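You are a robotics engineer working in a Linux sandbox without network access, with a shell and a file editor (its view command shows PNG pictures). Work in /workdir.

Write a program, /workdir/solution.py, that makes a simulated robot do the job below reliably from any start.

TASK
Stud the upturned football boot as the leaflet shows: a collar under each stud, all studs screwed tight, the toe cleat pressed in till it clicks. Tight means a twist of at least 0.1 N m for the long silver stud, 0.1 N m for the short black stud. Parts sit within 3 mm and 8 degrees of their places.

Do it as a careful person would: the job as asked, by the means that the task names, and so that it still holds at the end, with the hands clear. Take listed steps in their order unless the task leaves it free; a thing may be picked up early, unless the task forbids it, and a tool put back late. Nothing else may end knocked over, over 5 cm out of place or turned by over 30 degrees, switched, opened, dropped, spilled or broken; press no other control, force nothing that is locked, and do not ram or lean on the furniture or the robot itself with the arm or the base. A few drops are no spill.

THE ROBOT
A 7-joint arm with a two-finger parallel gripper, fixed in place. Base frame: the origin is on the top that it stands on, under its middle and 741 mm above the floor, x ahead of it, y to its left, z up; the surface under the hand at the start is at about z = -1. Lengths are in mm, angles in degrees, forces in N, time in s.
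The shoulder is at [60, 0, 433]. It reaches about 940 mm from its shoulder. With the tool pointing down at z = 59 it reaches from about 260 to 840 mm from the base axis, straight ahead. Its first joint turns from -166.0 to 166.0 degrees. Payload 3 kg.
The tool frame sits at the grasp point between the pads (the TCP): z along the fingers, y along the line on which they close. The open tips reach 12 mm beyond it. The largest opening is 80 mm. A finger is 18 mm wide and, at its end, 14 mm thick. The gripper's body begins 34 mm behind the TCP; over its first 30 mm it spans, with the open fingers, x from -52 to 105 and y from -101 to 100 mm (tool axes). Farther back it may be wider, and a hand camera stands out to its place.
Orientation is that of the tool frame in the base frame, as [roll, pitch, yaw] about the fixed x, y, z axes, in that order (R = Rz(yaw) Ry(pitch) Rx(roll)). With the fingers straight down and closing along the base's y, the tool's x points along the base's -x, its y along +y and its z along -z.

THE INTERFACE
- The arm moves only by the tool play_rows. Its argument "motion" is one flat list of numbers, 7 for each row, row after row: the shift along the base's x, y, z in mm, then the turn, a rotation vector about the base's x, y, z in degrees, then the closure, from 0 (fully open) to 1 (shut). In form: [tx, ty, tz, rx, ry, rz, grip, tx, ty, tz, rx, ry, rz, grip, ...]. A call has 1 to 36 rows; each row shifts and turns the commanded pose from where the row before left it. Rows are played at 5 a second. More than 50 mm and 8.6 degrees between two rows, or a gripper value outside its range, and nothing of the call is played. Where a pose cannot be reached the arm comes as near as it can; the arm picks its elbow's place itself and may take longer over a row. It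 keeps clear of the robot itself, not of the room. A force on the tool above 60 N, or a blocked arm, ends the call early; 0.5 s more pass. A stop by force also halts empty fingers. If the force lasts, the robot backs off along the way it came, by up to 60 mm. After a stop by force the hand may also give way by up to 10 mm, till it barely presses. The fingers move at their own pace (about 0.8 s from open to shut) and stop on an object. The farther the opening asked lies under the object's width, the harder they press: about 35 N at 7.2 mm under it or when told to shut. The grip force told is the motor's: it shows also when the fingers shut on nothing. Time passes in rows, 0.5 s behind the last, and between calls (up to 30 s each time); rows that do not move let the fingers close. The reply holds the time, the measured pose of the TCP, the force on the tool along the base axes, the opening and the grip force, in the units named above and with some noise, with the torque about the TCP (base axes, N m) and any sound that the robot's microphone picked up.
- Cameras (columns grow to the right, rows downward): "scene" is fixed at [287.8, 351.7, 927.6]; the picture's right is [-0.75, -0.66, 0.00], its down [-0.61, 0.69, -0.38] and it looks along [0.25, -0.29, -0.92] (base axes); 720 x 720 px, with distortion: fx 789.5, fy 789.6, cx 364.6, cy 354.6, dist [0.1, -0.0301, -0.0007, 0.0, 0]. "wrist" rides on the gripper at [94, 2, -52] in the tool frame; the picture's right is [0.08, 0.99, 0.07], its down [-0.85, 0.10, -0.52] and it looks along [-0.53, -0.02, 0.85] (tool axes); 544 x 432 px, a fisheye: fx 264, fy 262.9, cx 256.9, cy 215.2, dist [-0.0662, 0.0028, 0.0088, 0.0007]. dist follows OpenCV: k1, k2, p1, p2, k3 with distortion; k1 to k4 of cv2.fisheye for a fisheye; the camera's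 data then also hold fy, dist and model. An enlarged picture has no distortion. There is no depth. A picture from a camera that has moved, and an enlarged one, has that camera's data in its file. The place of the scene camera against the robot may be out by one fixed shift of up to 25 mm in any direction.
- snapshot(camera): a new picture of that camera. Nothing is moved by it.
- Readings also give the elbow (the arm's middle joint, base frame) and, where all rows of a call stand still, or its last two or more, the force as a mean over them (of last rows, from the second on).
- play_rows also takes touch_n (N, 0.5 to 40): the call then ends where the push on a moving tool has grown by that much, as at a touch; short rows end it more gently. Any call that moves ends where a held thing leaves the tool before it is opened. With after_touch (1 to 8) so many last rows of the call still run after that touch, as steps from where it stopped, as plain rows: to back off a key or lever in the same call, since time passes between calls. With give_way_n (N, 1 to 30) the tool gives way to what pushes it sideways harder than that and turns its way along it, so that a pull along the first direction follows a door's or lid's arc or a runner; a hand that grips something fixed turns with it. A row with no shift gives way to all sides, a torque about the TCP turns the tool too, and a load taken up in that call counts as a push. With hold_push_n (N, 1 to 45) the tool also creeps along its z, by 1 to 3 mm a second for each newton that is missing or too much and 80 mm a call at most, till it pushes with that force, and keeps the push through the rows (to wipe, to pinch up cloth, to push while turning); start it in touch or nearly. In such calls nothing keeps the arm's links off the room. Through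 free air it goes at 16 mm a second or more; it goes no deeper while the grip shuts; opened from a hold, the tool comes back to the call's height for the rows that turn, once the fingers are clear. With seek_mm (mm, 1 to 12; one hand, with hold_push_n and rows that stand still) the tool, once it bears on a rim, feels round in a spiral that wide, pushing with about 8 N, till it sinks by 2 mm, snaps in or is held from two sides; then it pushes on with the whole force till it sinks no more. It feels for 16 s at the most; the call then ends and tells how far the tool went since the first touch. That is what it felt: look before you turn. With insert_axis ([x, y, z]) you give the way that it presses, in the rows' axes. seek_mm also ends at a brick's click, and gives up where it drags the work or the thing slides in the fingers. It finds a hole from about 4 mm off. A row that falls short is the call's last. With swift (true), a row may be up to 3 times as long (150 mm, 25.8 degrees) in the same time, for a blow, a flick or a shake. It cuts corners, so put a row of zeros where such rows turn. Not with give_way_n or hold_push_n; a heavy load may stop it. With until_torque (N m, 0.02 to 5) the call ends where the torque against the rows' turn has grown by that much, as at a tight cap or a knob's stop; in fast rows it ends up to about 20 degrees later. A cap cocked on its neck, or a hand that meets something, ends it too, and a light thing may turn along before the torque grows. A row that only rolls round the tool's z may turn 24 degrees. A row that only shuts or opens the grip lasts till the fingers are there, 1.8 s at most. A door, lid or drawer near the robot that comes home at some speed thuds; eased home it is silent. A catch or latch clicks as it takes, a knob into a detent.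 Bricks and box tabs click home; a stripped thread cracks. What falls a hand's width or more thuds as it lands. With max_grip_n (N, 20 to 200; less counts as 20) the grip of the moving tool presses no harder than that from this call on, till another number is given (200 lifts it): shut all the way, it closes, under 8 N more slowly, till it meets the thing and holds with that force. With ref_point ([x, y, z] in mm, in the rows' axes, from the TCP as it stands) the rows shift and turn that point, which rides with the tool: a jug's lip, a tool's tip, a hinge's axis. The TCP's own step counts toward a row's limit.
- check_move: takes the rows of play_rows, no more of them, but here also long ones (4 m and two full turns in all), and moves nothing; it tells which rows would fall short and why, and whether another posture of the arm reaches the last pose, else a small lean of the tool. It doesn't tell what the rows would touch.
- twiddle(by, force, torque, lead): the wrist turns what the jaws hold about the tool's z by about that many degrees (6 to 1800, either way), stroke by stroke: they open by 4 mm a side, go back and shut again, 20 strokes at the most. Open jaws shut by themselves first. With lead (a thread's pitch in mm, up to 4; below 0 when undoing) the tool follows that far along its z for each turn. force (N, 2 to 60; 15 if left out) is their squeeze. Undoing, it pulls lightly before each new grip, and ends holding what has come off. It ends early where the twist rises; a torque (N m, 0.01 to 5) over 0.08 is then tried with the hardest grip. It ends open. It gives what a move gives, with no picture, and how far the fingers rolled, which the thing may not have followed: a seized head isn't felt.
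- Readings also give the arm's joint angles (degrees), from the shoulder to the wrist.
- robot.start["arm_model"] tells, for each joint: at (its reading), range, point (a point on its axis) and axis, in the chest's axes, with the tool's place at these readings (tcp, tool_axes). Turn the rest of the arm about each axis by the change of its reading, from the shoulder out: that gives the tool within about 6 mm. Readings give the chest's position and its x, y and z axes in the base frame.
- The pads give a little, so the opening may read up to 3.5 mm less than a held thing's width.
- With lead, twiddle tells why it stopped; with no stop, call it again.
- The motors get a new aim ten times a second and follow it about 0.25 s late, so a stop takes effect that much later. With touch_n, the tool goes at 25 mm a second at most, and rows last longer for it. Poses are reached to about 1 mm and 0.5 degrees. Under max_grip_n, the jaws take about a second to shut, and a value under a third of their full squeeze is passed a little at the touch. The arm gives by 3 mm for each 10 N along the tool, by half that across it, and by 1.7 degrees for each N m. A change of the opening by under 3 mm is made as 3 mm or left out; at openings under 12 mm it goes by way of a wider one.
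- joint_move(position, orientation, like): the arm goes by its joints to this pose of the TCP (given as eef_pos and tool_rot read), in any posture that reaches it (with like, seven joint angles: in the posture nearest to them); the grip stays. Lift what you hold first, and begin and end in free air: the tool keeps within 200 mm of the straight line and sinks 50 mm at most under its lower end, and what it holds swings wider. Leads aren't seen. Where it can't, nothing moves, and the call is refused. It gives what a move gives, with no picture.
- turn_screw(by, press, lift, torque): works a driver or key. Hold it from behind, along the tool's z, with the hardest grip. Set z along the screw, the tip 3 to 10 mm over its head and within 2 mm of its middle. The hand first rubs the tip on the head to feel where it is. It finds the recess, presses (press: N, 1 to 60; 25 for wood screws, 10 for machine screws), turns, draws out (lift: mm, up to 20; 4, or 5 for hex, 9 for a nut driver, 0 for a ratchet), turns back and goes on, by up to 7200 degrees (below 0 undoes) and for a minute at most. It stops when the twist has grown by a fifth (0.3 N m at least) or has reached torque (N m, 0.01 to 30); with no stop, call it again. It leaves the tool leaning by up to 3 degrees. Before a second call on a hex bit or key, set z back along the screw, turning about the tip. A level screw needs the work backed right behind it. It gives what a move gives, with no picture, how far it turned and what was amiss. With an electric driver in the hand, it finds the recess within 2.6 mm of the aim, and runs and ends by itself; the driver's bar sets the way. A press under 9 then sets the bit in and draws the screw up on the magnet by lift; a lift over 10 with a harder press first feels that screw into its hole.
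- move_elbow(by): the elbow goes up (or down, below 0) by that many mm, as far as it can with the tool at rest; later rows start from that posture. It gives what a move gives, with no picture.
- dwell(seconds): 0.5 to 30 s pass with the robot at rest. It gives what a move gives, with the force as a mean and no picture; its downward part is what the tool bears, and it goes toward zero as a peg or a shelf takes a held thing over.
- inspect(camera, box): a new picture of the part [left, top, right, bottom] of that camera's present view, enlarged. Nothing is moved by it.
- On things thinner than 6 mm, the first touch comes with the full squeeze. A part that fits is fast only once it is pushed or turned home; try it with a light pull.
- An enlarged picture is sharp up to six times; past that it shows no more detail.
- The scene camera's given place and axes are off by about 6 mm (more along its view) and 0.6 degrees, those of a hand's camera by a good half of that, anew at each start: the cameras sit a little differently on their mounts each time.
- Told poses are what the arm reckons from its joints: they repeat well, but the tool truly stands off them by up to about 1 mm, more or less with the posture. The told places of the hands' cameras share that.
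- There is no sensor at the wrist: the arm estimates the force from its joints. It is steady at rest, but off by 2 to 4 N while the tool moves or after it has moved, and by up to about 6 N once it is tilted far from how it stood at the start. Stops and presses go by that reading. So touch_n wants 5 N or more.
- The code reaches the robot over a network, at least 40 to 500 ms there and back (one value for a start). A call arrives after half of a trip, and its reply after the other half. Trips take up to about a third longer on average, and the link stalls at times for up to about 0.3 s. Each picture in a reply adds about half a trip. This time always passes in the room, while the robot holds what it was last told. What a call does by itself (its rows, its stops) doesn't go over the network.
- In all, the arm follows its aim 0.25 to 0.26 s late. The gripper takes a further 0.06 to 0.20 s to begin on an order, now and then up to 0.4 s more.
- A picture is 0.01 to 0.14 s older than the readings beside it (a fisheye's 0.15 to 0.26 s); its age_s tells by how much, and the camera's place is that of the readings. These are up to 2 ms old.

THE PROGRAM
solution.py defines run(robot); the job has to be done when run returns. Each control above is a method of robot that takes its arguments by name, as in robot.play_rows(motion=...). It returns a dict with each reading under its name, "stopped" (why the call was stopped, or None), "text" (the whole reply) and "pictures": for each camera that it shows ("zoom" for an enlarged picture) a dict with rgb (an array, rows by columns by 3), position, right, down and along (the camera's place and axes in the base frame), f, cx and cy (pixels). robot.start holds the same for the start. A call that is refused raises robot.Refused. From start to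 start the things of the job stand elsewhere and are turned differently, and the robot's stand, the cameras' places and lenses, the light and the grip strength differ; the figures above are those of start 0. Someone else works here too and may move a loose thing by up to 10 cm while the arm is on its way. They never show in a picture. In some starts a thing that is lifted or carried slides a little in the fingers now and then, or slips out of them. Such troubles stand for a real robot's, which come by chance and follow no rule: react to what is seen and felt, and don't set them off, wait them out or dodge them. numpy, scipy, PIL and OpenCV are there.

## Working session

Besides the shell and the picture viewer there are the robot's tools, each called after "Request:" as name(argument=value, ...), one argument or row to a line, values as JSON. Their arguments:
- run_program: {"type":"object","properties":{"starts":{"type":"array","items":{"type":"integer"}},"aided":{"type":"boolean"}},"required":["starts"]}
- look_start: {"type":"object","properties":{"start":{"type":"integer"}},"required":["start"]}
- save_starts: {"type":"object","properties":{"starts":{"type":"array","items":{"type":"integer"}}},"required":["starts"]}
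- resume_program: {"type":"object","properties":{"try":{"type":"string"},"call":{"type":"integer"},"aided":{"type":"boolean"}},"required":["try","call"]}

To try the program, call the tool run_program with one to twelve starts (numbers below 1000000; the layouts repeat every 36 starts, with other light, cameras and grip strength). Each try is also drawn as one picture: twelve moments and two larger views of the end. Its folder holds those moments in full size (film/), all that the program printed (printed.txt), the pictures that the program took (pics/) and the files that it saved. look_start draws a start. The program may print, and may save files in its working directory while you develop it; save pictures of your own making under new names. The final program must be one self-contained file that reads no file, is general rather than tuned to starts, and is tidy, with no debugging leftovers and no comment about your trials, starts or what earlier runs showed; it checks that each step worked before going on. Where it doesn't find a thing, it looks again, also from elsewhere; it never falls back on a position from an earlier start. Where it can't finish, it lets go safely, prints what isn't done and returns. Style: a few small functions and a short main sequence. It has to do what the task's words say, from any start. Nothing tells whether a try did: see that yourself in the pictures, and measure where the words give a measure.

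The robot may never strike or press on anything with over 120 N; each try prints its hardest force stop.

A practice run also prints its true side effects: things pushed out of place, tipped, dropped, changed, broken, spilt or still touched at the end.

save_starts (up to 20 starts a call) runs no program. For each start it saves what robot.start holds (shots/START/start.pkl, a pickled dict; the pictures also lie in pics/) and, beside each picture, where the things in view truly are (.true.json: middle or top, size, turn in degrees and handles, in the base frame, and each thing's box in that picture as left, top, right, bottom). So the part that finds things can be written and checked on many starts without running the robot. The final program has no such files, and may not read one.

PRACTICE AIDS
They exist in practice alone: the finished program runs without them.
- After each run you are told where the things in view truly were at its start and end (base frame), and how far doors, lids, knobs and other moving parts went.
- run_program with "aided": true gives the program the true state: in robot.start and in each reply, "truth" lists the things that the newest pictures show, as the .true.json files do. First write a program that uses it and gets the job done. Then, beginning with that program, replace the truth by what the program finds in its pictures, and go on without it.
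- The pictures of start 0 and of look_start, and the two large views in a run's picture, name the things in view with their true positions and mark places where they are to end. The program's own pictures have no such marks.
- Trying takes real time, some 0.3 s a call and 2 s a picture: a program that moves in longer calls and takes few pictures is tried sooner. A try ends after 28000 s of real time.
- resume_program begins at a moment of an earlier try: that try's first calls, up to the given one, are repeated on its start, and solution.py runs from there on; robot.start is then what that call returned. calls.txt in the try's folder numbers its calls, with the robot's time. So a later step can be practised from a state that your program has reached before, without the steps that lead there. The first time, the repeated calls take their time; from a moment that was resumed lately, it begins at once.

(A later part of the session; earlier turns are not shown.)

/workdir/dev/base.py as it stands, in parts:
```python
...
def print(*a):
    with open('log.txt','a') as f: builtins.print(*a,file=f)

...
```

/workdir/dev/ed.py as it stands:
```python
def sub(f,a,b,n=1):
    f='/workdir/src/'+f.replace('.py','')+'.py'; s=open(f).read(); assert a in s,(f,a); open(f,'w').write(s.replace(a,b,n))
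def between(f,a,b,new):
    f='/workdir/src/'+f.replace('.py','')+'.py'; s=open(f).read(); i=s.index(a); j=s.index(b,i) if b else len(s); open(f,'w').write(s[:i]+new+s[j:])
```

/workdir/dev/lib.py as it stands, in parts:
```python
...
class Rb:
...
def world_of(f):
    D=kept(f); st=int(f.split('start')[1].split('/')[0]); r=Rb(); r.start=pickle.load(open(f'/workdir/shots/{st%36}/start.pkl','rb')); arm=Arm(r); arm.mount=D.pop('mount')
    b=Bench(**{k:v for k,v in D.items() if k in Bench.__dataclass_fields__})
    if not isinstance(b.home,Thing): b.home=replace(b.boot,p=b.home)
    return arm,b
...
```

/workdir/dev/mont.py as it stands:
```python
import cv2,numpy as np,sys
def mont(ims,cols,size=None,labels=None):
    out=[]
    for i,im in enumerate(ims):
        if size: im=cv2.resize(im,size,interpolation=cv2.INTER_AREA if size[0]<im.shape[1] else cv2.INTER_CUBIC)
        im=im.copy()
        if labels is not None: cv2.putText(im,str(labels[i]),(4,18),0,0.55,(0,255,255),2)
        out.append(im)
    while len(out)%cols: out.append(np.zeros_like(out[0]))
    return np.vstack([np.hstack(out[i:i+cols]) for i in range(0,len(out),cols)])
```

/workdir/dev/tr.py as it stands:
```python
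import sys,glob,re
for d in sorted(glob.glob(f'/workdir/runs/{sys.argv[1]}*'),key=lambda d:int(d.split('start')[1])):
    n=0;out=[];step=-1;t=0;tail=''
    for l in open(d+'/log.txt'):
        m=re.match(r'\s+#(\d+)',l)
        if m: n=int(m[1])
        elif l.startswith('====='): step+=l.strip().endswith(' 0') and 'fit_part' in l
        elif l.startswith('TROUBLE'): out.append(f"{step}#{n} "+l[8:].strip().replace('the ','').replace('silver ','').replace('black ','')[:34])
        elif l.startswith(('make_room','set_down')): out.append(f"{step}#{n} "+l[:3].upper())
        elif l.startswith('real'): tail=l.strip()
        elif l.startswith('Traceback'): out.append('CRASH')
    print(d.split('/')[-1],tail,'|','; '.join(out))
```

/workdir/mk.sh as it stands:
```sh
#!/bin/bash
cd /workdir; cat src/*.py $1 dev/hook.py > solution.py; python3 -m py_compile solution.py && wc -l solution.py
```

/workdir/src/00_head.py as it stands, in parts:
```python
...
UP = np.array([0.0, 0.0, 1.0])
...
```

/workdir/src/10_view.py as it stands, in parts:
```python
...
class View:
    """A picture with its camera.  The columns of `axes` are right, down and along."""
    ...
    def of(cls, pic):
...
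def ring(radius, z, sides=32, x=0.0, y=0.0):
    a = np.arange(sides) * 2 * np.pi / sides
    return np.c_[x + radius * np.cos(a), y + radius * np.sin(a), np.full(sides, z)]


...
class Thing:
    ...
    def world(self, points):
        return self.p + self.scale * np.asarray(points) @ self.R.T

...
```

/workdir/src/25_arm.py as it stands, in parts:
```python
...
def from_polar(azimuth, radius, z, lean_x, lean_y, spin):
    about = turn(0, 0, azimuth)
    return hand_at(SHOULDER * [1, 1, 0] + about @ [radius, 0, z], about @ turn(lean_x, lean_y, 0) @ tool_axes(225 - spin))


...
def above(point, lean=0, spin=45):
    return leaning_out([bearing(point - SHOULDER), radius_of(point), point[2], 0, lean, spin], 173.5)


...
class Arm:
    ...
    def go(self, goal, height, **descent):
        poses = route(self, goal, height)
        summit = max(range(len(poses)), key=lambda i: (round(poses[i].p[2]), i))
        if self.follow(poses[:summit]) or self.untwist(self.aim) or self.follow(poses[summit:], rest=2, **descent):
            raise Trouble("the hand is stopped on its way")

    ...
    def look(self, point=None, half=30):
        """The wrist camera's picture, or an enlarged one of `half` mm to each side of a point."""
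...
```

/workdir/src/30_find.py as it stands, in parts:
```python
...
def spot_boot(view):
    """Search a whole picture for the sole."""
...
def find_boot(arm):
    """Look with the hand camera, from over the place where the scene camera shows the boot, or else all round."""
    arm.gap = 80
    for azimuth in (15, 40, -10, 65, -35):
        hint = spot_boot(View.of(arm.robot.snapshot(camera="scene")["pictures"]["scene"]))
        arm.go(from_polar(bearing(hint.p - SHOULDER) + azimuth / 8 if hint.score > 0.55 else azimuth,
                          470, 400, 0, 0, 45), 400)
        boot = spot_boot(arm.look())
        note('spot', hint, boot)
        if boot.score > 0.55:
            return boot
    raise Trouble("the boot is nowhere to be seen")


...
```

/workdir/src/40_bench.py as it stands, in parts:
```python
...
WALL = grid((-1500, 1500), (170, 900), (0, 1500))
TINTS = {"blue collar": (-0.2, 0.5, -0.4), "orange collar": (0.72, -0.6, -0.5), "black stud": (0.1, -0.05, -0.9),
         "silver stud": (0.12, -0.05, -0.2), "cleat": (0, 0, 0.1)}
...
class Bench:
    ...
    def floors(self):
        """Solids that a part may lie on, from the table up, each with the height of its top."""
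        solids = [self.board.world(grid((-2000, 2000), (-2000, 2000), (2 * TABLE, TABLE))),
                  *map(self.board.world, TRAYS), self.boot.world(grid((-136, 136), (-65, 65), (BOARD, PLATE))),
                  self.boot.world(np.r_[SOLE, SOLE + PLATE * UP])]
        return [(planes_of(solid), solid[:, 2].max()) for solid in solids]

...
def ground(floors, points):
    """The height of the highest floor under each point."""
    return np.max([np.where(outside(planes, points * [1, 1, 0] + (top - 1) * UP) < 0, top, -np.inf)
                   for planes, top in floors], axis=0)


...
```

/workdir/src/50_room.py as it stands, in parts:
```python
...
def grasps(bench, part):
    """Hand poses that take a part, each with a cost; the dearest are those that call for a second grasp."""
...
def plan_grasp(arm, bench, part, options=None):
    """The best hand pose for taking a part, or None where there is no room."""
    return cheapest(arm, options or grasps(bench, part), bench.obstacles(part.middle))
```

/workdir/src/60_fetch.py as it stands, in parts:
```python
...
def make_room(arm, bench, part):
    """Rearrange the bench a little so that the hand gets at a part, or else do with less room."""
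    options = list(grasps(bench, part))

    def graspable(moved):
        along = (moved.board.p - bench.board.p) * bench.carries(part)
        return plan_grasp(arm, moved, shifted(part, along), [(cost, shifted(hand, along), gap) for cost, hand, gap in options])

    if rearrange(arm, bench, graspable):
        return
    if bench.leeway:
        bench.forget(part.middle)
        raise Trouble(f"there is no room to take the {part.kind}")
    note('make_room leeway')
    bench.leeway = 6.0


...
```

```bash
cd /workdir/dev && cat > e9.py <<'E'
from ed import *
between('30_find','    for azimuth in (15','        boot = spot_boot(arm.look())','''    for azimuth, spin in (15, 45), (50, 0), (-25, 90), (30, -45):
        hint = spot_boot(View.of(arm.robot.snapshot(camera="scene")["pictures"]["scene"]))
        arm.go(above(hint.p + 270 * UP, 0, spin) if hint.score > 0.55 else from_polar(azimuth, 400, 400, 0, 0, 45), 400)
''')
sub('60_fetch','''    if bench.leeway:
        bench.forget''','''    if bench.leeway >= 15:
        bench.forget''')
sub('60_fetch','bench.leeway = 6.0','bench.leeway = max(6, bench.leeway + 3)')
E
python3 e9.py; cat > t_map.py <<'E'
from lib import *
from multiprocessing import Pool
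Rb.check_move=lambda s,**k:{'text':''}
arm,b=world_of(sys.argv[1]); b.loose=[]
b.boot=replace(b.boot,p=b.home.world([0,-42,0]))
def one(xy):
    q=b.board.world([*xy,0]); z=ground(b.floors(),q+ring(10,0,8)).max()
    if z>100: return '#'
    p=Thing('orange collar',np.r_[q[:2],z],np.eye(3),b.boot.scale)
    o=list(grasps(b,p))
    for c,l in zip('.6cF',(0,6,12,15)):
        b.leeway=l
        if plan_grasp(arm,b,p,o): return c
    return 'X'
xs=range(-180,200,30)
with Pool(2) as P:
    for y in (165,150,120,90,60,45,30,20,10,-40,-95,-110,-130):
        print('%4d'%y,' '.join(P.map(one,[(x,y) for x in xs],1)),flush=True)
E
OMP_NUM_THREADS=1 timeout 570 python3 t_map.py /workdir/runs/032_start39/bench376.pkl
```

```text
 165 X X X X c c 6 . . . . . .
 150 . . . . . . . . . . . . .
 120 . . . . . . . . . . . . .
  90 . . . . . . . . . . . . .
  60 . . . . . . . . . . . . .
  45 . . . . . . . 6 6 . . . .
  30 . . . . . . . c c . . . .
  20 . . . 6 6 X X X X X . . .
  10 . . 6 X X # # # # # 6 . .
 -40 . F # # # # # # # # # X .
 -95 . c c X # # # # # # F 6 .
-110 . 6 . c 6 c c F F 6 . . .
-130 . . . . . . . . . . . . .
```

```bash
cd /workdir && ./mk.sh && grep -nE "=====|TROUBLE|make_room|relocate|board" runs/032_start41/log.txt | cut -c1-170 | tail -16; grep -B12 -m1 "does not go in" runs/032_start32/log.txt | grep -vE "^  #" | cut -c1-200;  grep -B30 -m1 "does not go in" runs/032_start37/log.txt | grep -vE "^  #" | cut -c1-200
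```

```text
1555 solution.py
617:board <board [482.51 187.47 118.6 ] yaw -3.9 tilt 0.0 s 1.0313 sc 0.69> [ 0.3  -0.39  0.  ]
619:make_room [ 2.06 39.63 -0.  ] False False graspable
629:relocate <boot [486.51 221.3  118.6 ] yaw 2.1 tilt 0.0 s 1.0313 sc 0.47> [2.05 0.7  0.  ]
633:relocate <boot [486.49 221.04 118.6 ] yaw 2.0 tilt 0.0 s 1.0313 sc 0.64> [2.04 0.44 0.  ]
638:board <board [482.6  187.69 118.6 ] yaw -3.8 tilt 0.0 s 1.0313 sc 0.67> [ 0.38 -0.17  0.  ]
640:make_room [13.91 -9.51 -0.  ] False False graspable
650:relocate <boot [487.52 210.01 118.6 ] yaw 1.6 tilt 0.0 s 1.0313 sc 0.46> [ 0.94 -1.66  0.  ]
654:relocate <boot [487.74 209.32 118.6 ] yaw 1.6 tilt 0.0 s 1.0313 sc 0.63> [ 1.13 -2.34  0.  ]
659:board <board [481.77 187.07 118.6 ] yaw -3.9 tilt 0.0 s 1.0313 sc 0.65> [-0.38 -0.82  0.  ]
661:make_room [-0.03 20.64 -0.  ] False False graspable
671:relocate <boot [489.45 231.18 118.6 ] yaw 2.1 tilt 0.0 s 1.0313 sc 0.43> [2.72 0.86 0.  ]
675:relocate <boot [486.92 230.94 118.6 ] yaw 2.5 tilt 0.0 s 1.0313 sc 0.60> [0.26 0.7  0.  ]
680:board <board [482.65 187.69 118.6 ] yaw -3.8 tilt 0.0 s 1.0313 sc 0.65> [ 0.43 -0.17  0.  ]
724:===== press_in cleat [112.20, -4, 0] 0
748:relocate <boot [489.17 187.4  118.6 ] yaw 2.3 tilt 0.0 s 1.0313 sc 0.64> [-0.13 -1.08  0.  ]
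753:board <board [482.52 187.56 118.6 ] yaw -3.8 tilt 0.0 s 1.0313 sc 0.67> [ 0.31 -0.3   0.  ]
offer blue collar 0 before [0.16 0.19 8.87] after [0.34 0.11 5.07] sunk 1.13
offer blue collar 0.80 before [ 0.67 -0.27  8.27] after [ 0.73 -0.66  4.97] sunk 1.23
offer blue collar -0.80 before [-0.9  -0.13  8.77] after [-0.8  -0.4   4.87] sunk 1.33
TROUBLE the blue collar does not go in
gauge <silver stud [515.47 253.67 137.33] yaw 37.8 tilt 10.4 s 1.0574 sc 0.61> in hand [ 0.64  0.39 13.97] was [ 0.41 -0.11 14.  ] slant -10.40 -10.10
sight <blue collar [449.85 277.56 129.6 ] yaw 97.1 tilt 0.0 s 1.0574 sc 0.84> [0.32 0.97 0.  ] slid 0.63 0.68
offer silver stud 0 before [ 0.32  0.25 18.54] after [-0.21 -0.08 14.94] sunk 1.03
catch 0.20 0.90
offer silver stud 0.80 before [ 0.97  0.01 19.24] after [ 1.24 -0.19 14.94] sunk 1.03
catch 2.00 1.10
offer silver stud -0.80 before [-0.8   0.06 18.65] after [-1.26  0.96 14.64] sunk 1.32
catch 0.30 0.90
TROUBLE the silver stud does not go in
```

Request:
run_program(
  starts=[43,39,53,56,57,58,65,67,69,36,40,46],
)

```text
start 43: the program ran to its end; ended at 3925 s after 680 calls; force stops 0; side effects: none; picture: runs/033_start43/film.png
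truly, at the start (base frame, mm): blue stud collar middle [288.0, 522.0, 12.0], turned -147.0 degrees; blue stud collar middle [407.0, 246.0, 12.0], turned -119.0 degrees; orange stud collar middle [370.0, 391.0, 12.0], turned -8.0 degrees; orange stud collar middle [405.0, 556.0, 12.0], turned 118.0 degrees; orange stud collar middle [237.0, 638.0, -1.0], turned 44.0 degrees; orange stud collar middle [436.0, 446.0, 0.0], turned -112.0 degrees; long silver stud middle [314.0, -20.0, 16.0], turned -82.0 degrees; long silver stud middle [270.0, 63.0, 31.0], turned 119.0 degrees; short black stud middle [311.0, 47.0, 31.0], turned -132.0 degrees; short black stud middle [343.0, 60.0, 31.0], turned -88.0 degrees; short black stud middle [263.0, -12.0, 16.0], turned 135.0 degrees; short black stud middle [335.0, 15.0, 31.0], turned -123.0 degrees; white toe cleat middle [181.0, 500.0, 24.0], turned 90.0 degrees; studding leaflet middle [546.0, 279.0, 127.0], turned -89.0 degrees; football boot stand middle [274.0, 282.0, 71.0], turned -89.0 degrees; studding board middle [276.0, 275.0, 9.0], turned -89.0 degrees
truly, at the end (base frame, mm): blue stud collar middle [264.0, 377.0, 133.0], turned -142.0 degrees; blue stud collar middle [221.0, 377.0, 133.0], turned -82.0 degrees; orange stud collar middle [369.0, 391.0, 12.0], turned -8.0 degrees; orange stud collar middle [404.0, 556.0, 12.0], turned 118.0 degrees; orange stud collar middle [237.0, 638.0, -1.0], turned 44.0 degrees; orange stud collar middle [436.0, 446.0, 0.0], turned -112.0 degrees; long silver stud middle [314.0, -20.0, 16.0], turned -82.0 degrees; long silver stud middle [264.0, 378.0, 142.0], turned 12.0 degrees; short black stud middle [311.0, 47.0, 31.0], turned -132.0 degrees; short black stud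 middle [342.0, 60.0, 31.0], turned -88.0 degrees; short black stud middle [262.0, -12.0, 16.0], turned 135.0 degrees; short black stud middle [335.0, 15.0, 31.0], turned -123.0 degrees; white toe cleat middle [181.0, 500.0, 24.0], turned 90.0 degrees; football boot stand middle [244.0, 280.0, 71.0], turned -89.0 degrees; studding board middle [276.0, 275.0, 9.0], turned -89.0 degrees; studding leaflet middle [546.0, 279.0, 127.0], turned -89.0 degrees
Not fitted: 1 x silver stud, 4 x orange collar, 4 x black stud, 1 x cleat (no silver stud is to be seen).

start 39: the program ran to its end; ended at 2328 s after 685 calls; force stops 0; side effects: none; picture: runs/033_start39/film.png
truly, at the start (base frame, mm): blue stud collar middle [443.0, 340.0, 7.0], turned -114.0 degrees; blue stud collar middle [296.0, 252.0, 7.0], turned -51.0 degrees; orange stud collar middle [324.0, 366.0, 7.0], turned 130.0 degrees; orange stud collar middle [263.0, 342.0, -5.0], turned 106.0 degrees; orange stud collar middle [595.0, 352.0, 7.0], turned 8.0 degrees; orange stud collar middle [313.0, 406.0, -5.0], turned 58.0 degrees; long silver stud middle [774.0, 241.0, 21.0], turned -131.0 degrees; long silver stud middle [730.0, 288.0, 21.0], turned 90.0 degrees; short black stud middle [729.0, 243.0, 19.0], turned 115.0 degrees; short black stud middle [727.0, 198.0, 19.0], turned -6.0 degrees; short black stud middle [772.0, 196.0, 19.0], turned 131.0 degrees; short black stud middle [775.0, 286.0, 19.0], turned -2.0 degrees; white toe cleat middle [340.0, 174.0, 18.0], turned 176.0 degrees; blue work t-shirt middle [70.0, 389.0, 35.0], its own corners (two of the hem, then the upper outer ends) [[75.0, 295.0, -5.0], [52.0, 400.0, -7.0], [196.0, 304.0, 3.0], [8.0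, 322.0, -8.0]], the middle of its top edge [106.0, 498.0, -4.0], 12% lying open; studding leaflet middle [510.0, 521.0, 124.0], turned 2.0 degrees
truly, at the end (base frame, mm): blue stud collar middle [482.0, 198.0, 116.0], turned -27.0 degrees; blue stud collar middle [482.0, 238.0, 116.0], turned -49.0 degrees; orange stud collar middle [645.0, 240.0, 116.0], turned 111.0 degrees; orange stud collar middle [594.0, 189.0, 116.0], turned 114.0 degrees; orange stud collar middle [596.0, 245.0, 116.0], turned 97.0 degrees; orange stud collar middle [643.0, 186.0, 116.0], turned 143.0 degrees; long silver stud middle [481.0, 198.0, 125.0], turned 93.0 degrees; long silver stud middle [482.0, 238.0, 125.0], turned -42.0 degrees; short black stud middle [595.0, 189.0, 123.0], turned -14.0 degrees; short black stud middle [595.0, 244.0, 123.0], turned -102.0 degrees; short black stud middle [644.0, 241.0, 123.0], turned 17.0 degrees; short black stud middle [643.0, 186.0, 123.0], turned -132.0 degrees; white toe cleat middle [679.0, 210.0, 114.0], turned 179.0 degrees; football boot stand middle [570.0, 216.0, 61.0], turned -1.0 degrees; studding board middle [549.0, 249.0, 4.0], turned -2.0 degrees; studding leaflet middle [510.0, 521.0, 124.0], turned 2.0 degrees

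start 53: the program ran to its end; ended at 1420 s after 316 calls; force stops 0; side effects: none; picture: runs/033_start53/film.png
truly, at the start (base frame, mm): blue stud collar middle [393.0, -334.0, 7.0], turned 122.0 degrees; blue stud collar middle [643.0, -367.0, -5.0], turned 129.0 degrees; orange stud collar middle [657.0, -293.0, 7.0], turned -6.0 degrees; orange stud collar middle [698.0, -278.0, 7.0], turned 16.0 degrees; orange stud collar middle [775.0, -229.0, -5.0], turned -95.0 degrees; orange stud collar middle [593.0, -181.0, 7.0], turned 155.0 degrees; long silver stud middle [228.0, -213.0, 22.0], turned 134.0 degrees; long silver stud middle [182.0, -165.0, 22.0], turned 132.0 degrees; short black stud middle [181.0, -212.0, 20.0], turned -47.0 degrees; short black stud middle [227.0, -261.0, 20.0], turned 85.0 degrees; short black stud middle [229.0, -166.0, 20.0], turned -168.0 degrees; short black stud middle [180.0, -260.0, 20.0], turned 134.0 degrees; white toe cleat middle [635.0, -134.0, 19.0], turned -1.0 degrees; studding leaflet middle [361.0, -483.0, 124.0], turned -178.0 degrees; football boot stand middle [418.0, -217.0, 64.0], turned 179.0 degrees; studding board middle [418.0, -217.0, 4.0], turned 179.0 degrees
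truly, at the end (base frame, mm): blue stud collar middle [506.0, -210.0, 122.0], turned 133.0 degrees; orange stud collar middle [657.0, -293.0, 7.0], turned -6.0 degrees; orange stud collar middle [698.0, -278.0, 7.0], turned 16.0 degrees; orange stud collar middle [775.0, -229.0, -5.0], turned -95.0 degrees; orange stud collar middle [593.0, -181.0, 7.0], turned 155.0 degrees; long silver stud middle [228.0, -213.0, 22.0], turned 134.0 degrees; long silver stud middle [182.0, -165.0, 22.0], turned 132.0 degrees; short black stud middle [181.0, -212.0, 20.0], turned -47.0 degrees; short black stud middle [227.0, -261.0, 20.0], turned 85.0 degrees; short black stud middle [229.0, -166.0, 20.0], turned -168.0 degrees; short black stud middle [180.0, -260.0, 20.0], turned 134.0 degrees; white toe cleat middle [635.0, -134.0, 19.0], turned -1.0 degrees; football boot stand middle [414.0, -191.0, 64.0], turned -179.0 degrees; studding board middle [418.0, -217.0, 4.0], turned 179.0 degrees; studding leaflet middle [361.0, -483.0, 124.0], turned -178.0 degrees
Not fitted: 1 x blue collar, 2 x silver stud, 4 x orange collar, 4 x black stud, 1 x cleat (the blue collar is not where it was).

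start 56: the program ran to its end; ended at 1902 s after 608 calls; force stops 0; side effects: none; picture: runs/033_start56/film.png
truly, at the start (base frame, mm): blue stud collar middle [390.0, 663.0, -3.0], turned 64.0 degrees; blue stud collar middle [315.0, 613.0, 10.0], turned 144.0 degrees; orange stud collar middle [326.0, 541.0, 10.0], turned -120.0 degrees; orange stud collar middle [391.0, 269.0, 10.0], turned 133.0 degrees; orange stud collar middle [298.0, 712.0, -3.0], turned -169.0 degrees; orange stud collar middle [395.0, 387.0, 10.0], turned -12.0 degrees; long silver stud middle [277.0, 127.0, 24.0], turned -56.0 degrees; long silver stud middle [324.0, 125.0, 24.0], turned 91.0 degrees; short black stud middle [280.0, 174.0, 22.0], turned -41.0 degrees; short black stud middle [327.0, 172.0, 22.0], turned -57.0 degrees; short black stud middle [230.0, 130.0, 22.0], turned 40.0 degrees; short black stud middle [233.0, 177.0, 22.0], turned -174.0 degrees; white toe cleat middle [217.0, 584.0, 21.0], turned 87.0 degrees; football boot stand middle [291.0, 364.0, 66.0], turned -93.0 degrees; studding board middle [291.0, 364.0, 6.0], turned -93.0 degrees
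truly, at the end (base frame, mm): blue stud collar middle [247.0, 458.0, 124.0], turned 41.0 degrees; blue stud collar middle [289.0, 456.0, 124.0], turned 136.0 degrees; orange stud collar middle [290.0, 337.0, 124.0], turned -130.0 degrees; orange stud collar middle [233.0, 340.0, 124.0], turned 55.0 degrees; orange stud collar middle [285.0, 286.0, 124.0], turned -178.0 degrees; orange stud collar middle [227.0, 289.0, 124.0], turned -12.0 degrees; long silver stud middle [247.0, 458.0, 133.0], turned 89.0 degrees; long silver stud middle [288.0, 456.0, 133.0], turned -110.0 degrees; short black stud middle [227.0, 289.0, 131.0], turned 134.0 degrees; short black stud middle [290.0, 336.0, 131.0], turned 86.0 degrees; short black stud middle [233.0, 340.0, 131.0], turned 16.0 degrees; short black stud middle [284.0, 285.0, 131.0], turned 18.0 degrees; white toe cleat middle [250.0, 250.0, 121.0], turned -94.0 degrees; football boot stand middle [262.0, 365.0, 66.0], turned -93.0 degrees; studding board middle [291.0, 364.0, 6.0], turned -93.0 degrees; studding leaflet middle [565.0, 417.0, 126.0], turned -97.0 degrees

start 57: the program ran to its end; ended at 1740 s after 574 calls; force stops 1, the hardest at 60 N; side effects: none; picture: runs/033_start57/film.png
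truly, at the start (base frame, mm): blue stud collar middle [652.0, 253.0, 13.0], turned 132.0 degrees; blue stud collar middle [582.0, 338.0, 13.0], turned -76.0 degrees; orange stud collar middle [577.0, 70.0, 2.0], turned 115.0 degrees; orange stud collar middle [749.0, 257.0, 2.0], turned -56.0 degrees; orange stud collar middle [702.0, 425.0, 2.0], turned 40.0 degrees; orange stud collar middle [726.0, 210.0, 2.0], turned 26.0 degrees; long silver stud middle [369.0, 1.0, 27.0], turned 106.0 degrees; long silver stud middle [338.0, 32.0, 27.0], turned 32.0 degrees; short black stud middle [307.0, 62.0, 25.0], turned -7.0 degrees; short black stud middle [307.0, 1.0, 25.0], turned 4.0 degrees; short black stud middle [276.0, 31.0, 25.0], turned 74.0 degrees; short black stud middle [338.0, -30.0, 25.0], turned -3.0 degrees; white toe cleat middle [543.0, 354.0, 24.0], turned -136.0 degrees; football boot stand middle [461.0, 156.0, 65.0], turned -135.0 degrees; studding board middle [461.0, 156.0, 11.0], turned -135.0 degrees; studding leaflet middle [653.0, -34.0, 131.0], turned -135.0 degrees
truly, at the end (base frame, mm): blue stud collar middle [487.0, 248.0, 119.0], turned 86.0 degrees; blue stud collar middle [514.0, 222.0, 119.0], turned -84.0 degrees; orange stud collar middle [369.0, 144.0, 119.0], turned 112.0 degrees; orange stud collar middle [405.0, 175.0, 119.0], turned -49.0 degrees; orange stud collar middle [408.0, 106.0, 119.0], turned 45.0 degrees; orange stud collar middle [443.0, 138.0, 119.0], turned -129.0 degrees; long silver stud middle [487.0, 248.0, 127.0], turned 101.0 degrees; long silver stud middle [514.0, 222.0, 127.0], turned 24.0 degrees; short black stud middle [369.0, 144.0, 125.0], turned 172.0 degrees; short black stud middle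 [407.0, 106.0, 125.0], turned -10.0 degrees; short black stud middle [405.0, 175.0, 125.0], turned -136.0 degrees; short black stud middle [442.0, 138.0, 125.0], turned 16.0 degrees; white toe cleat middle [362.0, 103.0, 117.0], turned 45.0 degrees; football boot stand middle [440.0, 175.0, 65.0], turned -135.0 degrees; studding board middle [461.0, 155.0, 11.0], turned -135.0 degrees; studding leaflet middle [653.0, -34.0, 131.0], turned -135.0 degrees

start 58: the program ran to its end; ended at 2241 s after 648 calls; force stops 0; side effects: none; picture: runs/033_start58/film.png
truly, at the start (base frame, mm): blue stud collar middle [379.0, 288.0, 14.0], turned -151.0 degrees; blue stud collar middle [552.0, 461.0, 14.0], turned 180.0 degrees; orange stud collar middle [493.0, 446.0, 14.0], turned 29.0 degrees; orange stud collar middle [339.0, 340.0, 14.0], turned 28.0 degrees; orange stud collar middle [243.0, 268.0, 2.0], turned -174.0 degrees; orange stud collar middle [437.0, 457.0, 14.0], turned 119.0 degrees; long silver stud middle [763.0, 344.0, 30.0], turned 35.0 degrees; long silver stud middle [808.0, 394.0, 30.0], turned 70.0 degrees; short black stud middle [811.0, 346.0, 27.0], turned -75.0 degrees; short black stud middle [766.0, 296.0, 27.0], turned -135.0 degrees; short black stud middle [814.0, 298.0, 27.0], turned 3.0 degrees; short black stud middle [761.0, 391.0, 27.0], turned -75.0 degrees; white toe cleat middle [357.0, 232.0, 26.0], turned -177.0 degrees; football boot stand middle [571.0, 333.0, 72.0], turned 3.0 degrees; studding board middle [571.0, 333.0, 11.0], turned 3.0 degrees; studding leaflet middle [509.0, 602.0, 130.0], turned 4.0 degrees
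truly, at the end (base frame, mm): blue stud collar middle [477.0, 343.0, 131.0], turned -163.0 degrees; blue stud collar middle [482.0, 302.0, 131.0], turned -173.0 degrees; orange stud collar middle [597.0, 366.0, 131.0], turned 74.0 degrees; orange stud collar middle [649.0, 369.0, 131.0], turned 28.0 degrees; orange stud collar middle [603.0, 308.0, 131.0], turned -180.0 degrees; orange stud collar middle [655.0, 311.0, 131.0], turned 121.0 degrees; long silver stud middle [477.0, 344.0, 140.0], turned 124.0 degrees; long silver stud middle [482.0, 302.0, 140.0], turned 175.0 degrees; short black stud middle [603.0, 308.0, 138.0], turned 4.0 degrees; short black stud middle [596.0, 366.0, 138.0], turned -54.0 degrees; short black stud middle [648.0, 369.0, 138.0], turned 79.0 degrees; short black stud middle [655.0, 311.0, 138.0], turned 6.0 degrees; white toe cleat middle [689.0, 341.0, 128.0], turned -174.0 degrees; football boot stand middle [573.0, 333.0, 72.0], turned 6.0 degrees; studding board middle [547.0, 322.0, 11.0], turned 3.0 degrees; studding leaflet middle [509.0, 602.0, 130.0], turned 4.0 degrees

start 65: the program ran to its end; ended at 2290 s after 610 calls; force stops 0; side effects: none; picture: runs/033_start65/film.png
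truly, at the start (base frame, mm): blue stud collar middle [472.0, -430.0, 16.0], turned -57.0 degrees; blue stud collar middle [546.0, -371.0, 16.0], turned 142.0 degrees; orange stud collar middle [575.0, -438.0, 16.0], turned 118.0 degrees; orange stud collar middle [610.0, -390.0, 16.0], turned 134.0 degrees; orange stud collar middle [651.0, -300.0, 16.0], turned 73.0 degrees; orange stud collar middle [522.0, -413.0, 16.0], turned -43.0 degrees; long silver stud middle [160.0, -341.0, 31.0], turned -84.0 degrees; long silver stud middle [111.0, -337.0, 31.0], turned -114.0 degrees; short black stud middle [116.0, -288.0, 29.0], turned 158.0 degrees; short black stud middle [164.0, -292.0, 29.0], turned 175.0 degrees; short black stud middle [119.0, -239.0, 29.0], turned 94.0 degrees; short black stud middle [169.0, -243.0, 29.0], turned 134.0 degrees; white toe cleat middle [593.0, -237.0, 28.0], turned -5.0 degrees; football boot stand middle [367.0, -308.0, 75.0], turned 175.0 degrees; studding leaflet middle [372.0, -569.0, 132.0], turned 174.0 degrees; orange buffing cloth middle [-76.0, -397.0, 14.0], its own corners [[-52.0, -348.0, 0.0], [-99.0, -281.0, 11.0], [-53.0, -500.0, 0.0], [20.0, -464.0, 0.0]], 30% lying open
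truly, at the end (base frame, mm): blue stud collar middle [465.0, -267.0, 136.0], turned -19.0 degrees; blue stud collar middle [461.0, -309.0, 136.0], turned 132.0 degrees; orange stud collar middle [290.0, -238.0, 136.0], turned 110.0 degrees; orange stud collar middle [284.0, -298.0, 136.0], turned 121.0 degrees; orange stud collar middle [343.0, -246.0, 136.0], turned 72.0 degrees; orange stud collar middle [337.0, -306.0, 136.0], turned -35.0 degrees; long silver stud middle [461.0, -309.0, 145.0], turned -56.0 degrees; long silver stud middle [465.0, -267.0, 145.0], turned -144.0 degrees; short black stud middle [337.0, -306.0, 143.0], turned 146.0 degrees; short black stud middle [284.0, -298.0, 143.0], turned 171.0 degrees; short black stud middle [343.0, -246.0, 143.0], turned 73.0 degrees; short black stud middle [290.0, -238.0, 143.0], turned 167.0 degrees; white toe cleat middle [249.0, -261.0, 133.0], turned 175.0 degrees; football boot stand middle [368.0, -278.0, 75.0], turned 174.0 degrees; studding board middle [361.0, -309.0, 13.0], turned 175.0 degrees; studding leaflet middle [372.0, -569.0, 132.0], turned 174.0 degrees

start 67: the program ran to its end; ended at 2131 s after 630 calls; force stops 0; side effects: none; picture: runs/033_start67/film.png
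truly, at the start (base frame, mm): blue stud collar middle [693.0, -235.0, 9.0], turned -32.0 degrees; blue stud collar middle [617.0, -202.0, 9.0], turned -43.0 degrees; orange stud collar middle [434.0, -332.0, -3.0], turned -96.0 degrees; orange stud collar middle [704.0, -283.0, 9.0], turned -145.0 degrees; orange stud collar middle [796.0, -169.0, -3.0], turned -108.0 degrees; orange stud collar middle [574.0, -277.0, 9.0], turned -156.0 degrees; long silver stud middle [272.0, -236.0, 23.0], turned -102.0 degrees; long silver stud middle [225.0, -146.0, 23.0], turned -10.0 degrees; short black stud middle [271.0, -191.0, 21.0], turned 130.0 degrees; short black stud middle [226.0, -191.0, 21.0], turned -162.0 degrees; short black stud middle [271.0, -145.0, 21.0], turned -57.0 degrees; short black stud middle [226.0, -237.0, 21.0], turned 102.0 degrees; white toe cleat middle [661.0, -103.0, 20.0], turned 178.0 degrees; football boot stand middle [454.0, -189.0, 63.0], turned -179.0 degrees; studding board middle [454.0, -189.0, 6.0], turned -179.0 degrees; studding leaflet middle [525.0, -463.0, 126.0], turned 179.0 degrees
truly, at the end (base frame, mm): blue stud collar middle [541.0, -181.0, 120.0], turned -40.0 degrees; blue stud collar middle [540.0, -142.0, 120.0], turned -37.0 degrees; orange stud collar middle [377.0, -188.0, 120.0], turned -97.0 degrees; orange stud collar middle [426.0, -190.0, 120.0], turned -147.0 degrees; orange stud collar middle [426.0, -135.0, 120.0], turned -107.0 degrees; orange stud collar middle [377.0, -132.0, 120.0], turned -163.0 degrees; long silver stud middle [541.0, -181.0, 128.0], turned 51.0 degrees; long silver stud middle [541.0, -142.0, 128.0], turned 172.0 degrees; short black stud middle [426.0, -135.0, 126.0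], turned -110.0 degrees; short black stud middle [377.0, -187.0, 126.0], turned -19.0 degrees; short black stud middle [377.0, -132.0, 126.0], turned -98.0 degrees; short black stud middle [426.0, -190.0, 126.0], turned -130.0 degrees; white toe cleat middle [341.0, -157.0, 117.0], turned 0.0 degrees; football boot stand middle [452.0, -161.0, 63.0], turned -180.0 degrees; studding board middle [454.0, -189.0, 6.0], turned -179.0 degrees; studding leaflet middle [525.0, -463.0, 126.0], turned 179.0 degrees

start 69: the program ran to its end; ended at 1835 s after 543 calls; force stops 0; side effects: none; picture: runs/033_start69/film.png
truly, at the start (base frame, mm): blue stud collar middle [284.0, 283.0, 12.0], turned -163.0 degrees; blue stud collar middle [259.0, 388.0, 12.0], turned 108.0 degrees; orange stud collar middle [616.0, 426.0, 12.0], turned 175.0 degrees; orange stud collar middle [413.0, 392.0, 12.0], turned -21.0 degrees; orange stud collar middle [160.0, 267.0, -1.0], turned 54.0 degrees; orange stud collar middle [298.0, 408.0, 12.0], turned 70.0 degrees; long silver stud middle [730.0, 358.0, 27.0], turned -116.0 degrees; long silver stud middle [737.0, 260.0, 27.0], turned 3.0 degrees; short black stud middle [734.0, 310.0, 25.0], turned -54.0 degrees; short black stud middle [783.0, 313.0, 25.0], turned -61.0 degrees; short black stud middle [797.0, 284.0, 30.0], turned 49.0 degrees; short black stud middle [780.0, 362.0, 25.0], turned -79.0 degrees; white toe cleat middle [316.0, 190.0, 24.0], turned 0.0 degrees; football boot stand middle [529.0, 294.0, 71.0], turned 4.0 degrees; studding leaflet middle [560.0, 573.0, 127.0], turned 6.0 degrees; studding board middle [535.0, 296.0, 9.0], turned 4.0 degrees
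truly, at the end (base frame, mm): blue stud collar middle [431.0, 310.0, 132.0], turned -163.0 degrees; blue stud collar middle [434.0, 267.0, 132.0], turned 109.0 degrees; orange stud collar middle [558.0, 267.0, 132.0], turned 176.0 degrees; orange stud collar middle [555.0, 326.0, 132.0], turned -20.0 degrees; orange stud collar middle [608.0, 327.0, 132.0], turned 47.0 degrees; orange stud collar middle [612.0, 267.0, 132.0], turned 70.0 degrees; long silver stud middle [433.0, 267.0, 141.0], turned -126.0 degrees; long silver stud middle [431.0, 310.0, 141.0], turned -16.0 degrees; short black stud middle [554.0, 327.0, 139.0], turned -70.0 degrees; short black stud middle [608.0, 327.0, 139.0], turned -76.0 degrees; short black stud middle [612.0, 267.0, 139.0], turned 70.0 degrees; short black stud middle [558.0, 267.0, 139.0], turned -102.0 degrees; white toe cleat middle [649.0, 296.0, 129.0], turned 3.0 degrees; football boot stand middle [528.0, 294.0, 71.0], turned 4.0 degrees; studding board middle [535.0, 296.0, 9.0], turned 4.0 degrees; studding leaflet middle [560.0, 573.0, 127.0], turned 6.0 degrees

start 36: the program ran to its end; ended at 1743 s after 574 calls; force stops 0; side effects: none; picture: runs/033_start36/film.png
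truly, at the start (base frame, mm): blue stud collar middle [757.0, 194.0, 14.0], turned 177.0 degrees; blue stud collar middle [691.0, 240.0, 14.0], turned 78.0 degrees; orange stud collar middle [676.0, 78.0, 3.0], turned 18.0 degrees; orange stud collar middle [710.0, 191.0, 14.0], turned -79.0 degrees; orange stud collar middle [740.0, 348.0, 3.0], turned -144.0 degrees; orange stud collar middle [633.0, 64.0, 14.0], turned -32.0 degrees; long silver stud middle [356.0, -55.0, 28.0], turned -57.0 degrees; long silver stud middle [388.0, -85.0, 28.0], turned -166.0 degrees; short black stud middle [386.0, -24.0, 26.0], turned -116.0 degrees; short black stud middle [417.0, -53.0, 26.0], turned -133.0 degrees; short black stud middle [325.0, -25.0, 26.0], turned 106.0 degrees; short black stud middle [355.0, 6.0, 26.0], turned 47.0 degrees; white toe cleat middle [583.0, 299.0, 24.0], turned 47.0 degrees; football boot stand middle [505.0, 102.0, 66.0], turned -133.0 degrees; studding board middle [505.0, 102.0, 11.0], turned -133.0 degrees; studding leaflet middle [691.0, -96.0, 132.0], turned -133.0 degrees
truly, at the end (base frame, mm): blue stud collar middle [530.0, 194.0, 119.0], turned -168.0 degrees; blue stud collar middle [557.0, 168.0, 119.0], turned 50.0 degrees; orange stud collar middle [416.0, 87.0, 119.0], turned 21.0 degrees; orange stud collar middle [454.0, 51.0, 119.0], turned -66.0 degrees; orange stud collar middle [488.0, 84.0, 119.0], turned -152.0 degrees; orange stud collar middle [450.0, 119.0, 119.0], turned -8.0 degrees; long silver stud middle [557.0, 168.0, 127.0], turned 1.0 degrees; long silver stud middle [529.0, 194.0, 127.0], turned -82.0 degrees; short black stud middle [416.0, 87.0, 125.0], turned -64.0 degrees; short black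 stud middle [488.0, 83.0, 125.0], turned -69.0 degrees; short black stud middle [450.0, 119.0, 125.0], turned -152.0 degrees; short black stud middle [454.0, 51.0, 125.0], turned 111.0 degrees; white toe cleat middle [410.0, 46.0, 116.0], turned 47.0 degrees; football boot stand middle [485.0, 120.0, 66.0], turned -133.0 degrees; studding board middle [506.0, 102.0, 11.0], turned -134.0 degrees; studding leaflet middle [691.0, -96.0, 132.0], turned -133.0 degrees

start 40: the program ran to its end; ended at 1849 s after 578 calls; force stops 0; side effects: none; picture: runs/033_start40/film.png
truly, at the start (base frame, mm): blue stud collar middle [440.0, 622.0, 9.0], turned 145.0 degrees; blue stud collar middle [423.0, 336.0, 9.0], turned 79.0 degrees; orange stud collar middle [455.0, 453.0, 9.0], turned -89.0 degrees; orange stud collar middle [395.0, 637.0, 9.0], turned -95.0 degrees; orange stud collar middle [350.0, 689.0, -3.0], turned 42.0 degrees; orange stud collar middle [357.0, 547.0, 9.0], turned 58.0 degrees; long silver stud middle [317.0, 187.0, 23.0], turned -142.0 degrees; long silver stud middle [271.0, 193.0, 23.0], turned -24.0 degrees; short black stud middle [356.0, 136.0, 21.0], turned 24.0 degrees; short black stud middle [362.0, 182.0, 21.0], turned -71.0 degrees; short black stud middle [266.0, 147.0, 21.0], turned 36.0 degrees; short black stud middle [311.0, 142.0, 21.0], turned -101.0 degrees; white toe cleat middle [280.0, 585.0, 20.0], turned 83.0 degrees; studding leaflet middle [604.0, 360.0, 126.0], turned -102.0 degrees; football boot stand middle [339.0, 369.0, 64.0], turned -97.0 degrees; studding board middle [339.0, 369.0, 6.0], turned -97.0 degrees
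truly, at the end (base frame, mm): blue stud collar middle [340.0, 457.0, 120.0], turned 117.0 degrees; blue stud collar middle [301.0, 461.0, 120.0], turned 33.0 degrees; orange stud collar middle [326.0, 293.0, 120.0], turned -152.0 degrees; orange stud collar middle [272.0, 300.0, 120.0], turned -95.0 degrees; orange stud collar middle [280.0, 348.0, 120.0], turned -13.0 degrees; orange stud collar middle [335.0, 342.0, 120.0], turned 52.0 degrees; long silver stud middle [301.0, 461.0, 128.0], turned 2.0 degrees; long silver stud middle [340.0, 457.0, 128.0], turned 121.0 degrees; short black stud middle [326.0, 293.0, 126.0], turned 131.0 degrees; short black stud middle [271.0, 299.0, 126.0], turned 77.0 degrees; short black stud middle [280.0, 348.0, 126.0], turned -175.0 degrees; short black stud middle [335.0, 342.0, 126.0], turned 76.0 degrees; white toe cleat middle [291.0, 261.0, 117.0], turned 83.0 degrees; football boot stand middle [310.0, 371.0, 64.0], turned -97.0 degrees; studding board middle [339.0, 369.0, 6.0], turned -97.0 degrees; studding leaflet middle [604.0, 360.0, 126.0], turned -102.0 degrees

start 46: the program ran to its end; ended at 1770 s after 543 calls; force stops 0; side effects: none; picture: runs/033_start46/film.png
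truly, at the start (base frame, mm): blue stud collar middle [701.0, 249.0, 10.0], turned -109.0 degrees; blue stud collar middle [569.0, 73.0, 10.0], turned -80.0 degrees; orange stud collar middle [614.0, 272.0, 10.0], turned -122.0 degrees; orange stud collar middle [675.0, 270.0, 10.0], turned -148.0 degrees; orange stud collar middle [633.0, 362.0, 10.0], turned -38.0 degrees; orange stud collar middle [657.0, 144.0, 10.0], turned 127.0 degrees; long silver stud middle [333.0, -26.0, 24.0], turned 25.0 degrees; long silver stud middle [332.0, 37.0, 24.0], turned -62.0 degrees; short black stud middle [364.0, 6.0, 22.0], turned -86.0 degrees; short black stud middle [396.0, -26.0, 22.0], turned -60.0 degrees; short black stud middle [301.0, 5.0, 22.0], turned -87.0 degrees; short black stud middle [365.0, -58.0, 22.0], turned 103.0 degrees; white toe cleat middle [574.0, 339.0, 21.0], turned -138.0 degrees; football boot stand middle [490.0, 135.0, 64.0], turned -134.0 degrees; studding board middle [490.0, 135.0, 7.0], turned -134.0 degrees
truly, at the end (base frame, mm): blue stud collar middle [565.0, 184.0, 119.0], turned -124.0 degrees; blue stud collar middle [535.0, 211.0, 119.0], turned -68.0 degrees; orange stud collar middle [494.0, 96.0, 119.0], turned -119.0 degrees; orange stud collar middle [454.0, 132.0, 119.0], turned -153.0 degrees; orange stud collar middle [419.0, 98.0, 119.0], turned -37.0 degrees; orange stud collar middle [459.0, 62.0, 119.0], turned 153.0 degrees; long silver stud middle [564.0, 184.0, 128.0], turned 30.0 degrees; long silver stud middle [535.0, 211.0, 128.0], turned -2.0 degrees; short black stud middle [454.0, 132.0, 126.0], turned -70.0 degrees; short black stud middle [494.0, 95.0, 126.0], turned -65.0 degrees; short black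 stud middle [419.0, 98.0, 126.0], turned -74.0 degrees; short black stud middle [459.0, 61.0, 126.0], turned 116.0 degrees; white toe cleat middle [413.0, 56.0, 117.0], turned -133.0 degrees; football boot stand middle [490.0, 133.0, 64.0], turned -133.0 degrees; studding board middle [492.0, 133.0, 7.0], turned -132.0 degrees; studding leaflet middle [715.0, -13.0, 127.0], turned -135.0 degrees
```

```bash
cd /workdir; python3 dev/tr.py 033 | cut -c1-700; grep -vE "^  #" runs/033_start53/log.txt | cut -c1-420 | sed -n '5,48p' | grep -v relocate
```

```text
033_start36 real 3106.63 cpu 220.18 | 7#294 MAK
033_start39 real 3835.08 cpu 327.69 | 1#79 MAK; 4#220 hand is stopped on its way; 4#252 orange collar and its place are no; 7#328 MAK; 7#340 SET; 7#369 SET; 12#618 MAK
033_start40 real 3243.27 cpu 199.42 | 1#82 MAK
033_start43 real 6527.89 cpu 3409.13 | 1#139 blue collar is not where it was; 1#144 MAK; 2#190 stud is not where it was; 2#206 SET; 3#293 MAK; 3#298 stud is not where it was; 3#351 no stud is to be seen; 3#368 MAK; 3#368 MAK; 3#368 MAK; 3#368 there is no room to take stud; 3#419 no stud is to be seen; 3#462 fingers do not get down round stud; 3#484 stud is not where it was; 3#536 no stud is to be seen; 3#582 there is no room to take stud; 3#626 stud is not where it was; 3#675 no stud is to be seen
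033_start46 real 3061.30 cpu 214.31 | 1#77 MAK; 3#167 MAK
033_start53 real 2739.98 cpu 1060.63 | 1#82 blue collar is not where it was; 1#87 MAK; 1#113 hand is stopped on its way; 1#134 blue collar is not where it was; 1#141 MAK; 1#159 blue collar is not where it was; 1#208 blue collar is not where it was; 1#212 MAK; 1#219 blue collar is not where it was; 1#223 MAK; 1#223 MAK; 1#223 MAK; 1#223 there is no room to take blue coll; 1#274 blue collar is not where it was; 1#284 a pose is out of reach; 1#301 blue collar is not where it was
033_start56 real 3271.27 cpu 212.46 | 6#279 MAK; 10#465 stud and its place are not seen wh
033_start57 real 3023.22 cpu 194.59 | 4#201 SET; 4#222 SET; 7#307 MAK
033_start58 real 3639.17 cpu 246.07 | 1#79 MAK; 2#115 MAK; 3#190 MAK; 3#207 MAK
033_start65 real 3717.46 cpu 247.93 | 1#92 blue collar is not where it was; 1#96 MAK; 5#263 orange collar is not where it was
033_start67 real 3510.56 cpu 256.16 | 0#61 MAK; 4#248 orange collar is not where it was
033_start69 real 3133.58 cpu 206.33 | 11#447 SET
===== fit_part blue collar [-90, 20, 0] 0
survey blue collar 0.45 t54 [ 795. -269.    3.]; silver stud 0.66 t0 [ 182. -164.   22.]; silver stud 0.68 t0 [ 227. -213.   22.]; black stud 0.82 t0 [ 228. -166.   22.]; black stud 0.88 t0 [ 226. -261.   22.]; black stud 0.89 t0 [ 181. -212.   22.]; black stud 0.90 t0 [ 179. -259.   22.]; orange collar 0.93 t0 [ 698. -279.    8.]; blue collar 0.94 t0 [ 643. -367.   -4.]; orange collar 0.95 t0 [ 775. -229.   -4.]; or
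plan <blue collar [ 642.73 -366.96   -8.56] yaw 179.9 tilt 0.0 s 1.0247 sc 0.94> heading 90.00 pitch 0.00 slant 0.00 room 15.73
seen <blue collar [ 643.28 -367.39   -8.56] yaw 178.7 tilt 0.0 s 1.0247 sc 0.93> [-223.91  140.93 -120.  ]
placing 90.00 0.30 0.00
gauge <blue collar [ 448.81 -210.36  118.81] yaw 176.8 tilt 1.5 s 1.0247 sc 0.70> in hand [ 0.19  0.41 12.69] was [-0.48 -0.25 12.76] slant -1.13 0.30
sight <insert [ 509.64 -239.86  118.5 ] yaw -91.3 tilt 0.0 s 1.0247 sc 0.65> [-0.22  0.01  0.  ] slid 0.35 0.67
offer blue collar 0 before [ 0.2  -0.04  8.31] after [0.23 0.16 0.71] sunk 5.24
===== check_flat blue collar [-90, 20, 0] 0
misplacement <blue collar [ 509.95 -239.01  118.5 ] yaw -91.8 tilt 0.0 s 1.0247 sc 0.89> 0.69
===== fit_part blue collar [-90, -20, 0] 0
plan <blue collar [ 791.8  -270.36    0.77] yaw 118.5 tilt 53.7 s 1.0247 sc 0.45> heading 29.01 pitch -15.00 slant -68.75 room 13.52
seen <blue collar [ 777.09 -273.26    0.52] yaw -151.1 tilt 51.7 s 1.0247 sc 0.13> [-350.16   42.91 -112.65]
TROUBLE the blue collar is not where it was
===== fit_part blue collar [-90, -20, 0] 1
make_room [ -0.68 -27.77   0.  ] False False graspable
board <board [ 416.53 -217.6   118.5 ] yaw 178.8 tilt 0.0 s 1.0247 sc 0.75> [-0.02  0.2   0.  ]
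plan <blue collar [ 392.48 -333.89    3.73] yaw 178.2 tilt 0.0 s 1.0247 sc 0.98> heading 60.00 pitch 10.00 slant 10.00 room 7.12
seen <blue collar [ 393.11 -333.82    3.73] yaw -179.2 tilt 0.0 s 1.0247 sc 0.88> [  19.43  141.88 -108.  ]
placing 60.00 9.90 0.00
TROUBLE the hand is stopped on its way
===== fit_part blue collar [-90, -20, 0] 2
survey blue collar 0.48 t54 [ 794. -269.    3.]; silver stud 0.65 t0 [ 182. -164.   22.]; silver stud 0.71 t0 [ 228. -214.   22.]; black stud 0.83 t0 [ 180. -213.   22.]; blue collar 0.84 t0 [ 421. -245.   16.]; black stud 0.84 t0 [ 228. -167.   22.]; black stud 0.87 t0 [ 226. -260.   22.]; black stud 0.91 t0 [ 179. -260.   22.]; orange collar 0.93 t0 [ 698. -278.    8.]; orange collar 0.95 t0 [ 775. -229.   -4.]; or
plan <blue collar [ 791.26 -270.25    0.77] yaw 117.1 tilt 53.8 s 1.0247 sc 0.48> heading -160.18 pitch 20.00 slant 73.51 room 12.40
seen <blue collar [ 807.98 -267.74    0.53] yaw -60.0 tilt 51.8 s 1.0247 sc 0.15> [-380.66   68.39 -112.65]
TROUBLE the blue collar is not where it was
===== fit_part blue collar [-90, -20, 0] 3
make_room [ -1.75 -27.07   0.  ] False False graspable
board <board [ 416.66 -217.37  118.5 ] yaw 178.7 tilt 0.0 s 1.0247 sc 0.70> [-0.14 -0.03  0.  ]
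plan <blue collar [ 420.94 -244.63   11.93] yaw -178.6 tilt 0.0 s 1.0247 sc 0.84> heading -67.50 pitch 45.00 slant 45.00 room 5.60
seen <blue collar [ 435.43 -242.14   16.03] yaw -29.5 tilt 128.1 s 1.0247 sc 0.28> [ -19.29   80.74 -102.47]
TROUBLE the blue collar is not where it was
===== fit_part blue collar [-90, -20, 0] 4
survey orange collar 0.48 t52 [-192. -125.    3.]; blue collar 0.50 t123 [ 189. -155.   28.]; orange collar 0.52 t144 [   2. -248.    0.]; silver stud 0.60 t0 [ 182. -166.   22.]; blue collar 0.62 t0 [ 228. -214.   22.]; blue collar 0.84 t0 [ 420. -217.   16.]; black stud 0.85 t0 [ 180. -259.   22.]; black stud 0.86 t0 [ 181. -213.   22.]; black stud 0.86 t0 [ 229. -166.   22.]; black stud 0.87 t0 [ 227. -261.   22.]
plan <blue collar [ 228.18 -213.89   17.57] yaw 178.9 tilt 0.0 s 1.0247 sc 0.62> heading -105.00 pitch 10.00 slant 10.00 room 13.11
seen <blue collar [ 225.05 -208.57   26.42] yaw 88.1 tilt 49.9 s 1.0247 sc 0.25> [182.13  50.94 -87.28]
TROUBLE the blue collar is not where it was
===== fit_part blue collar [-90, -20, 0] 5
```

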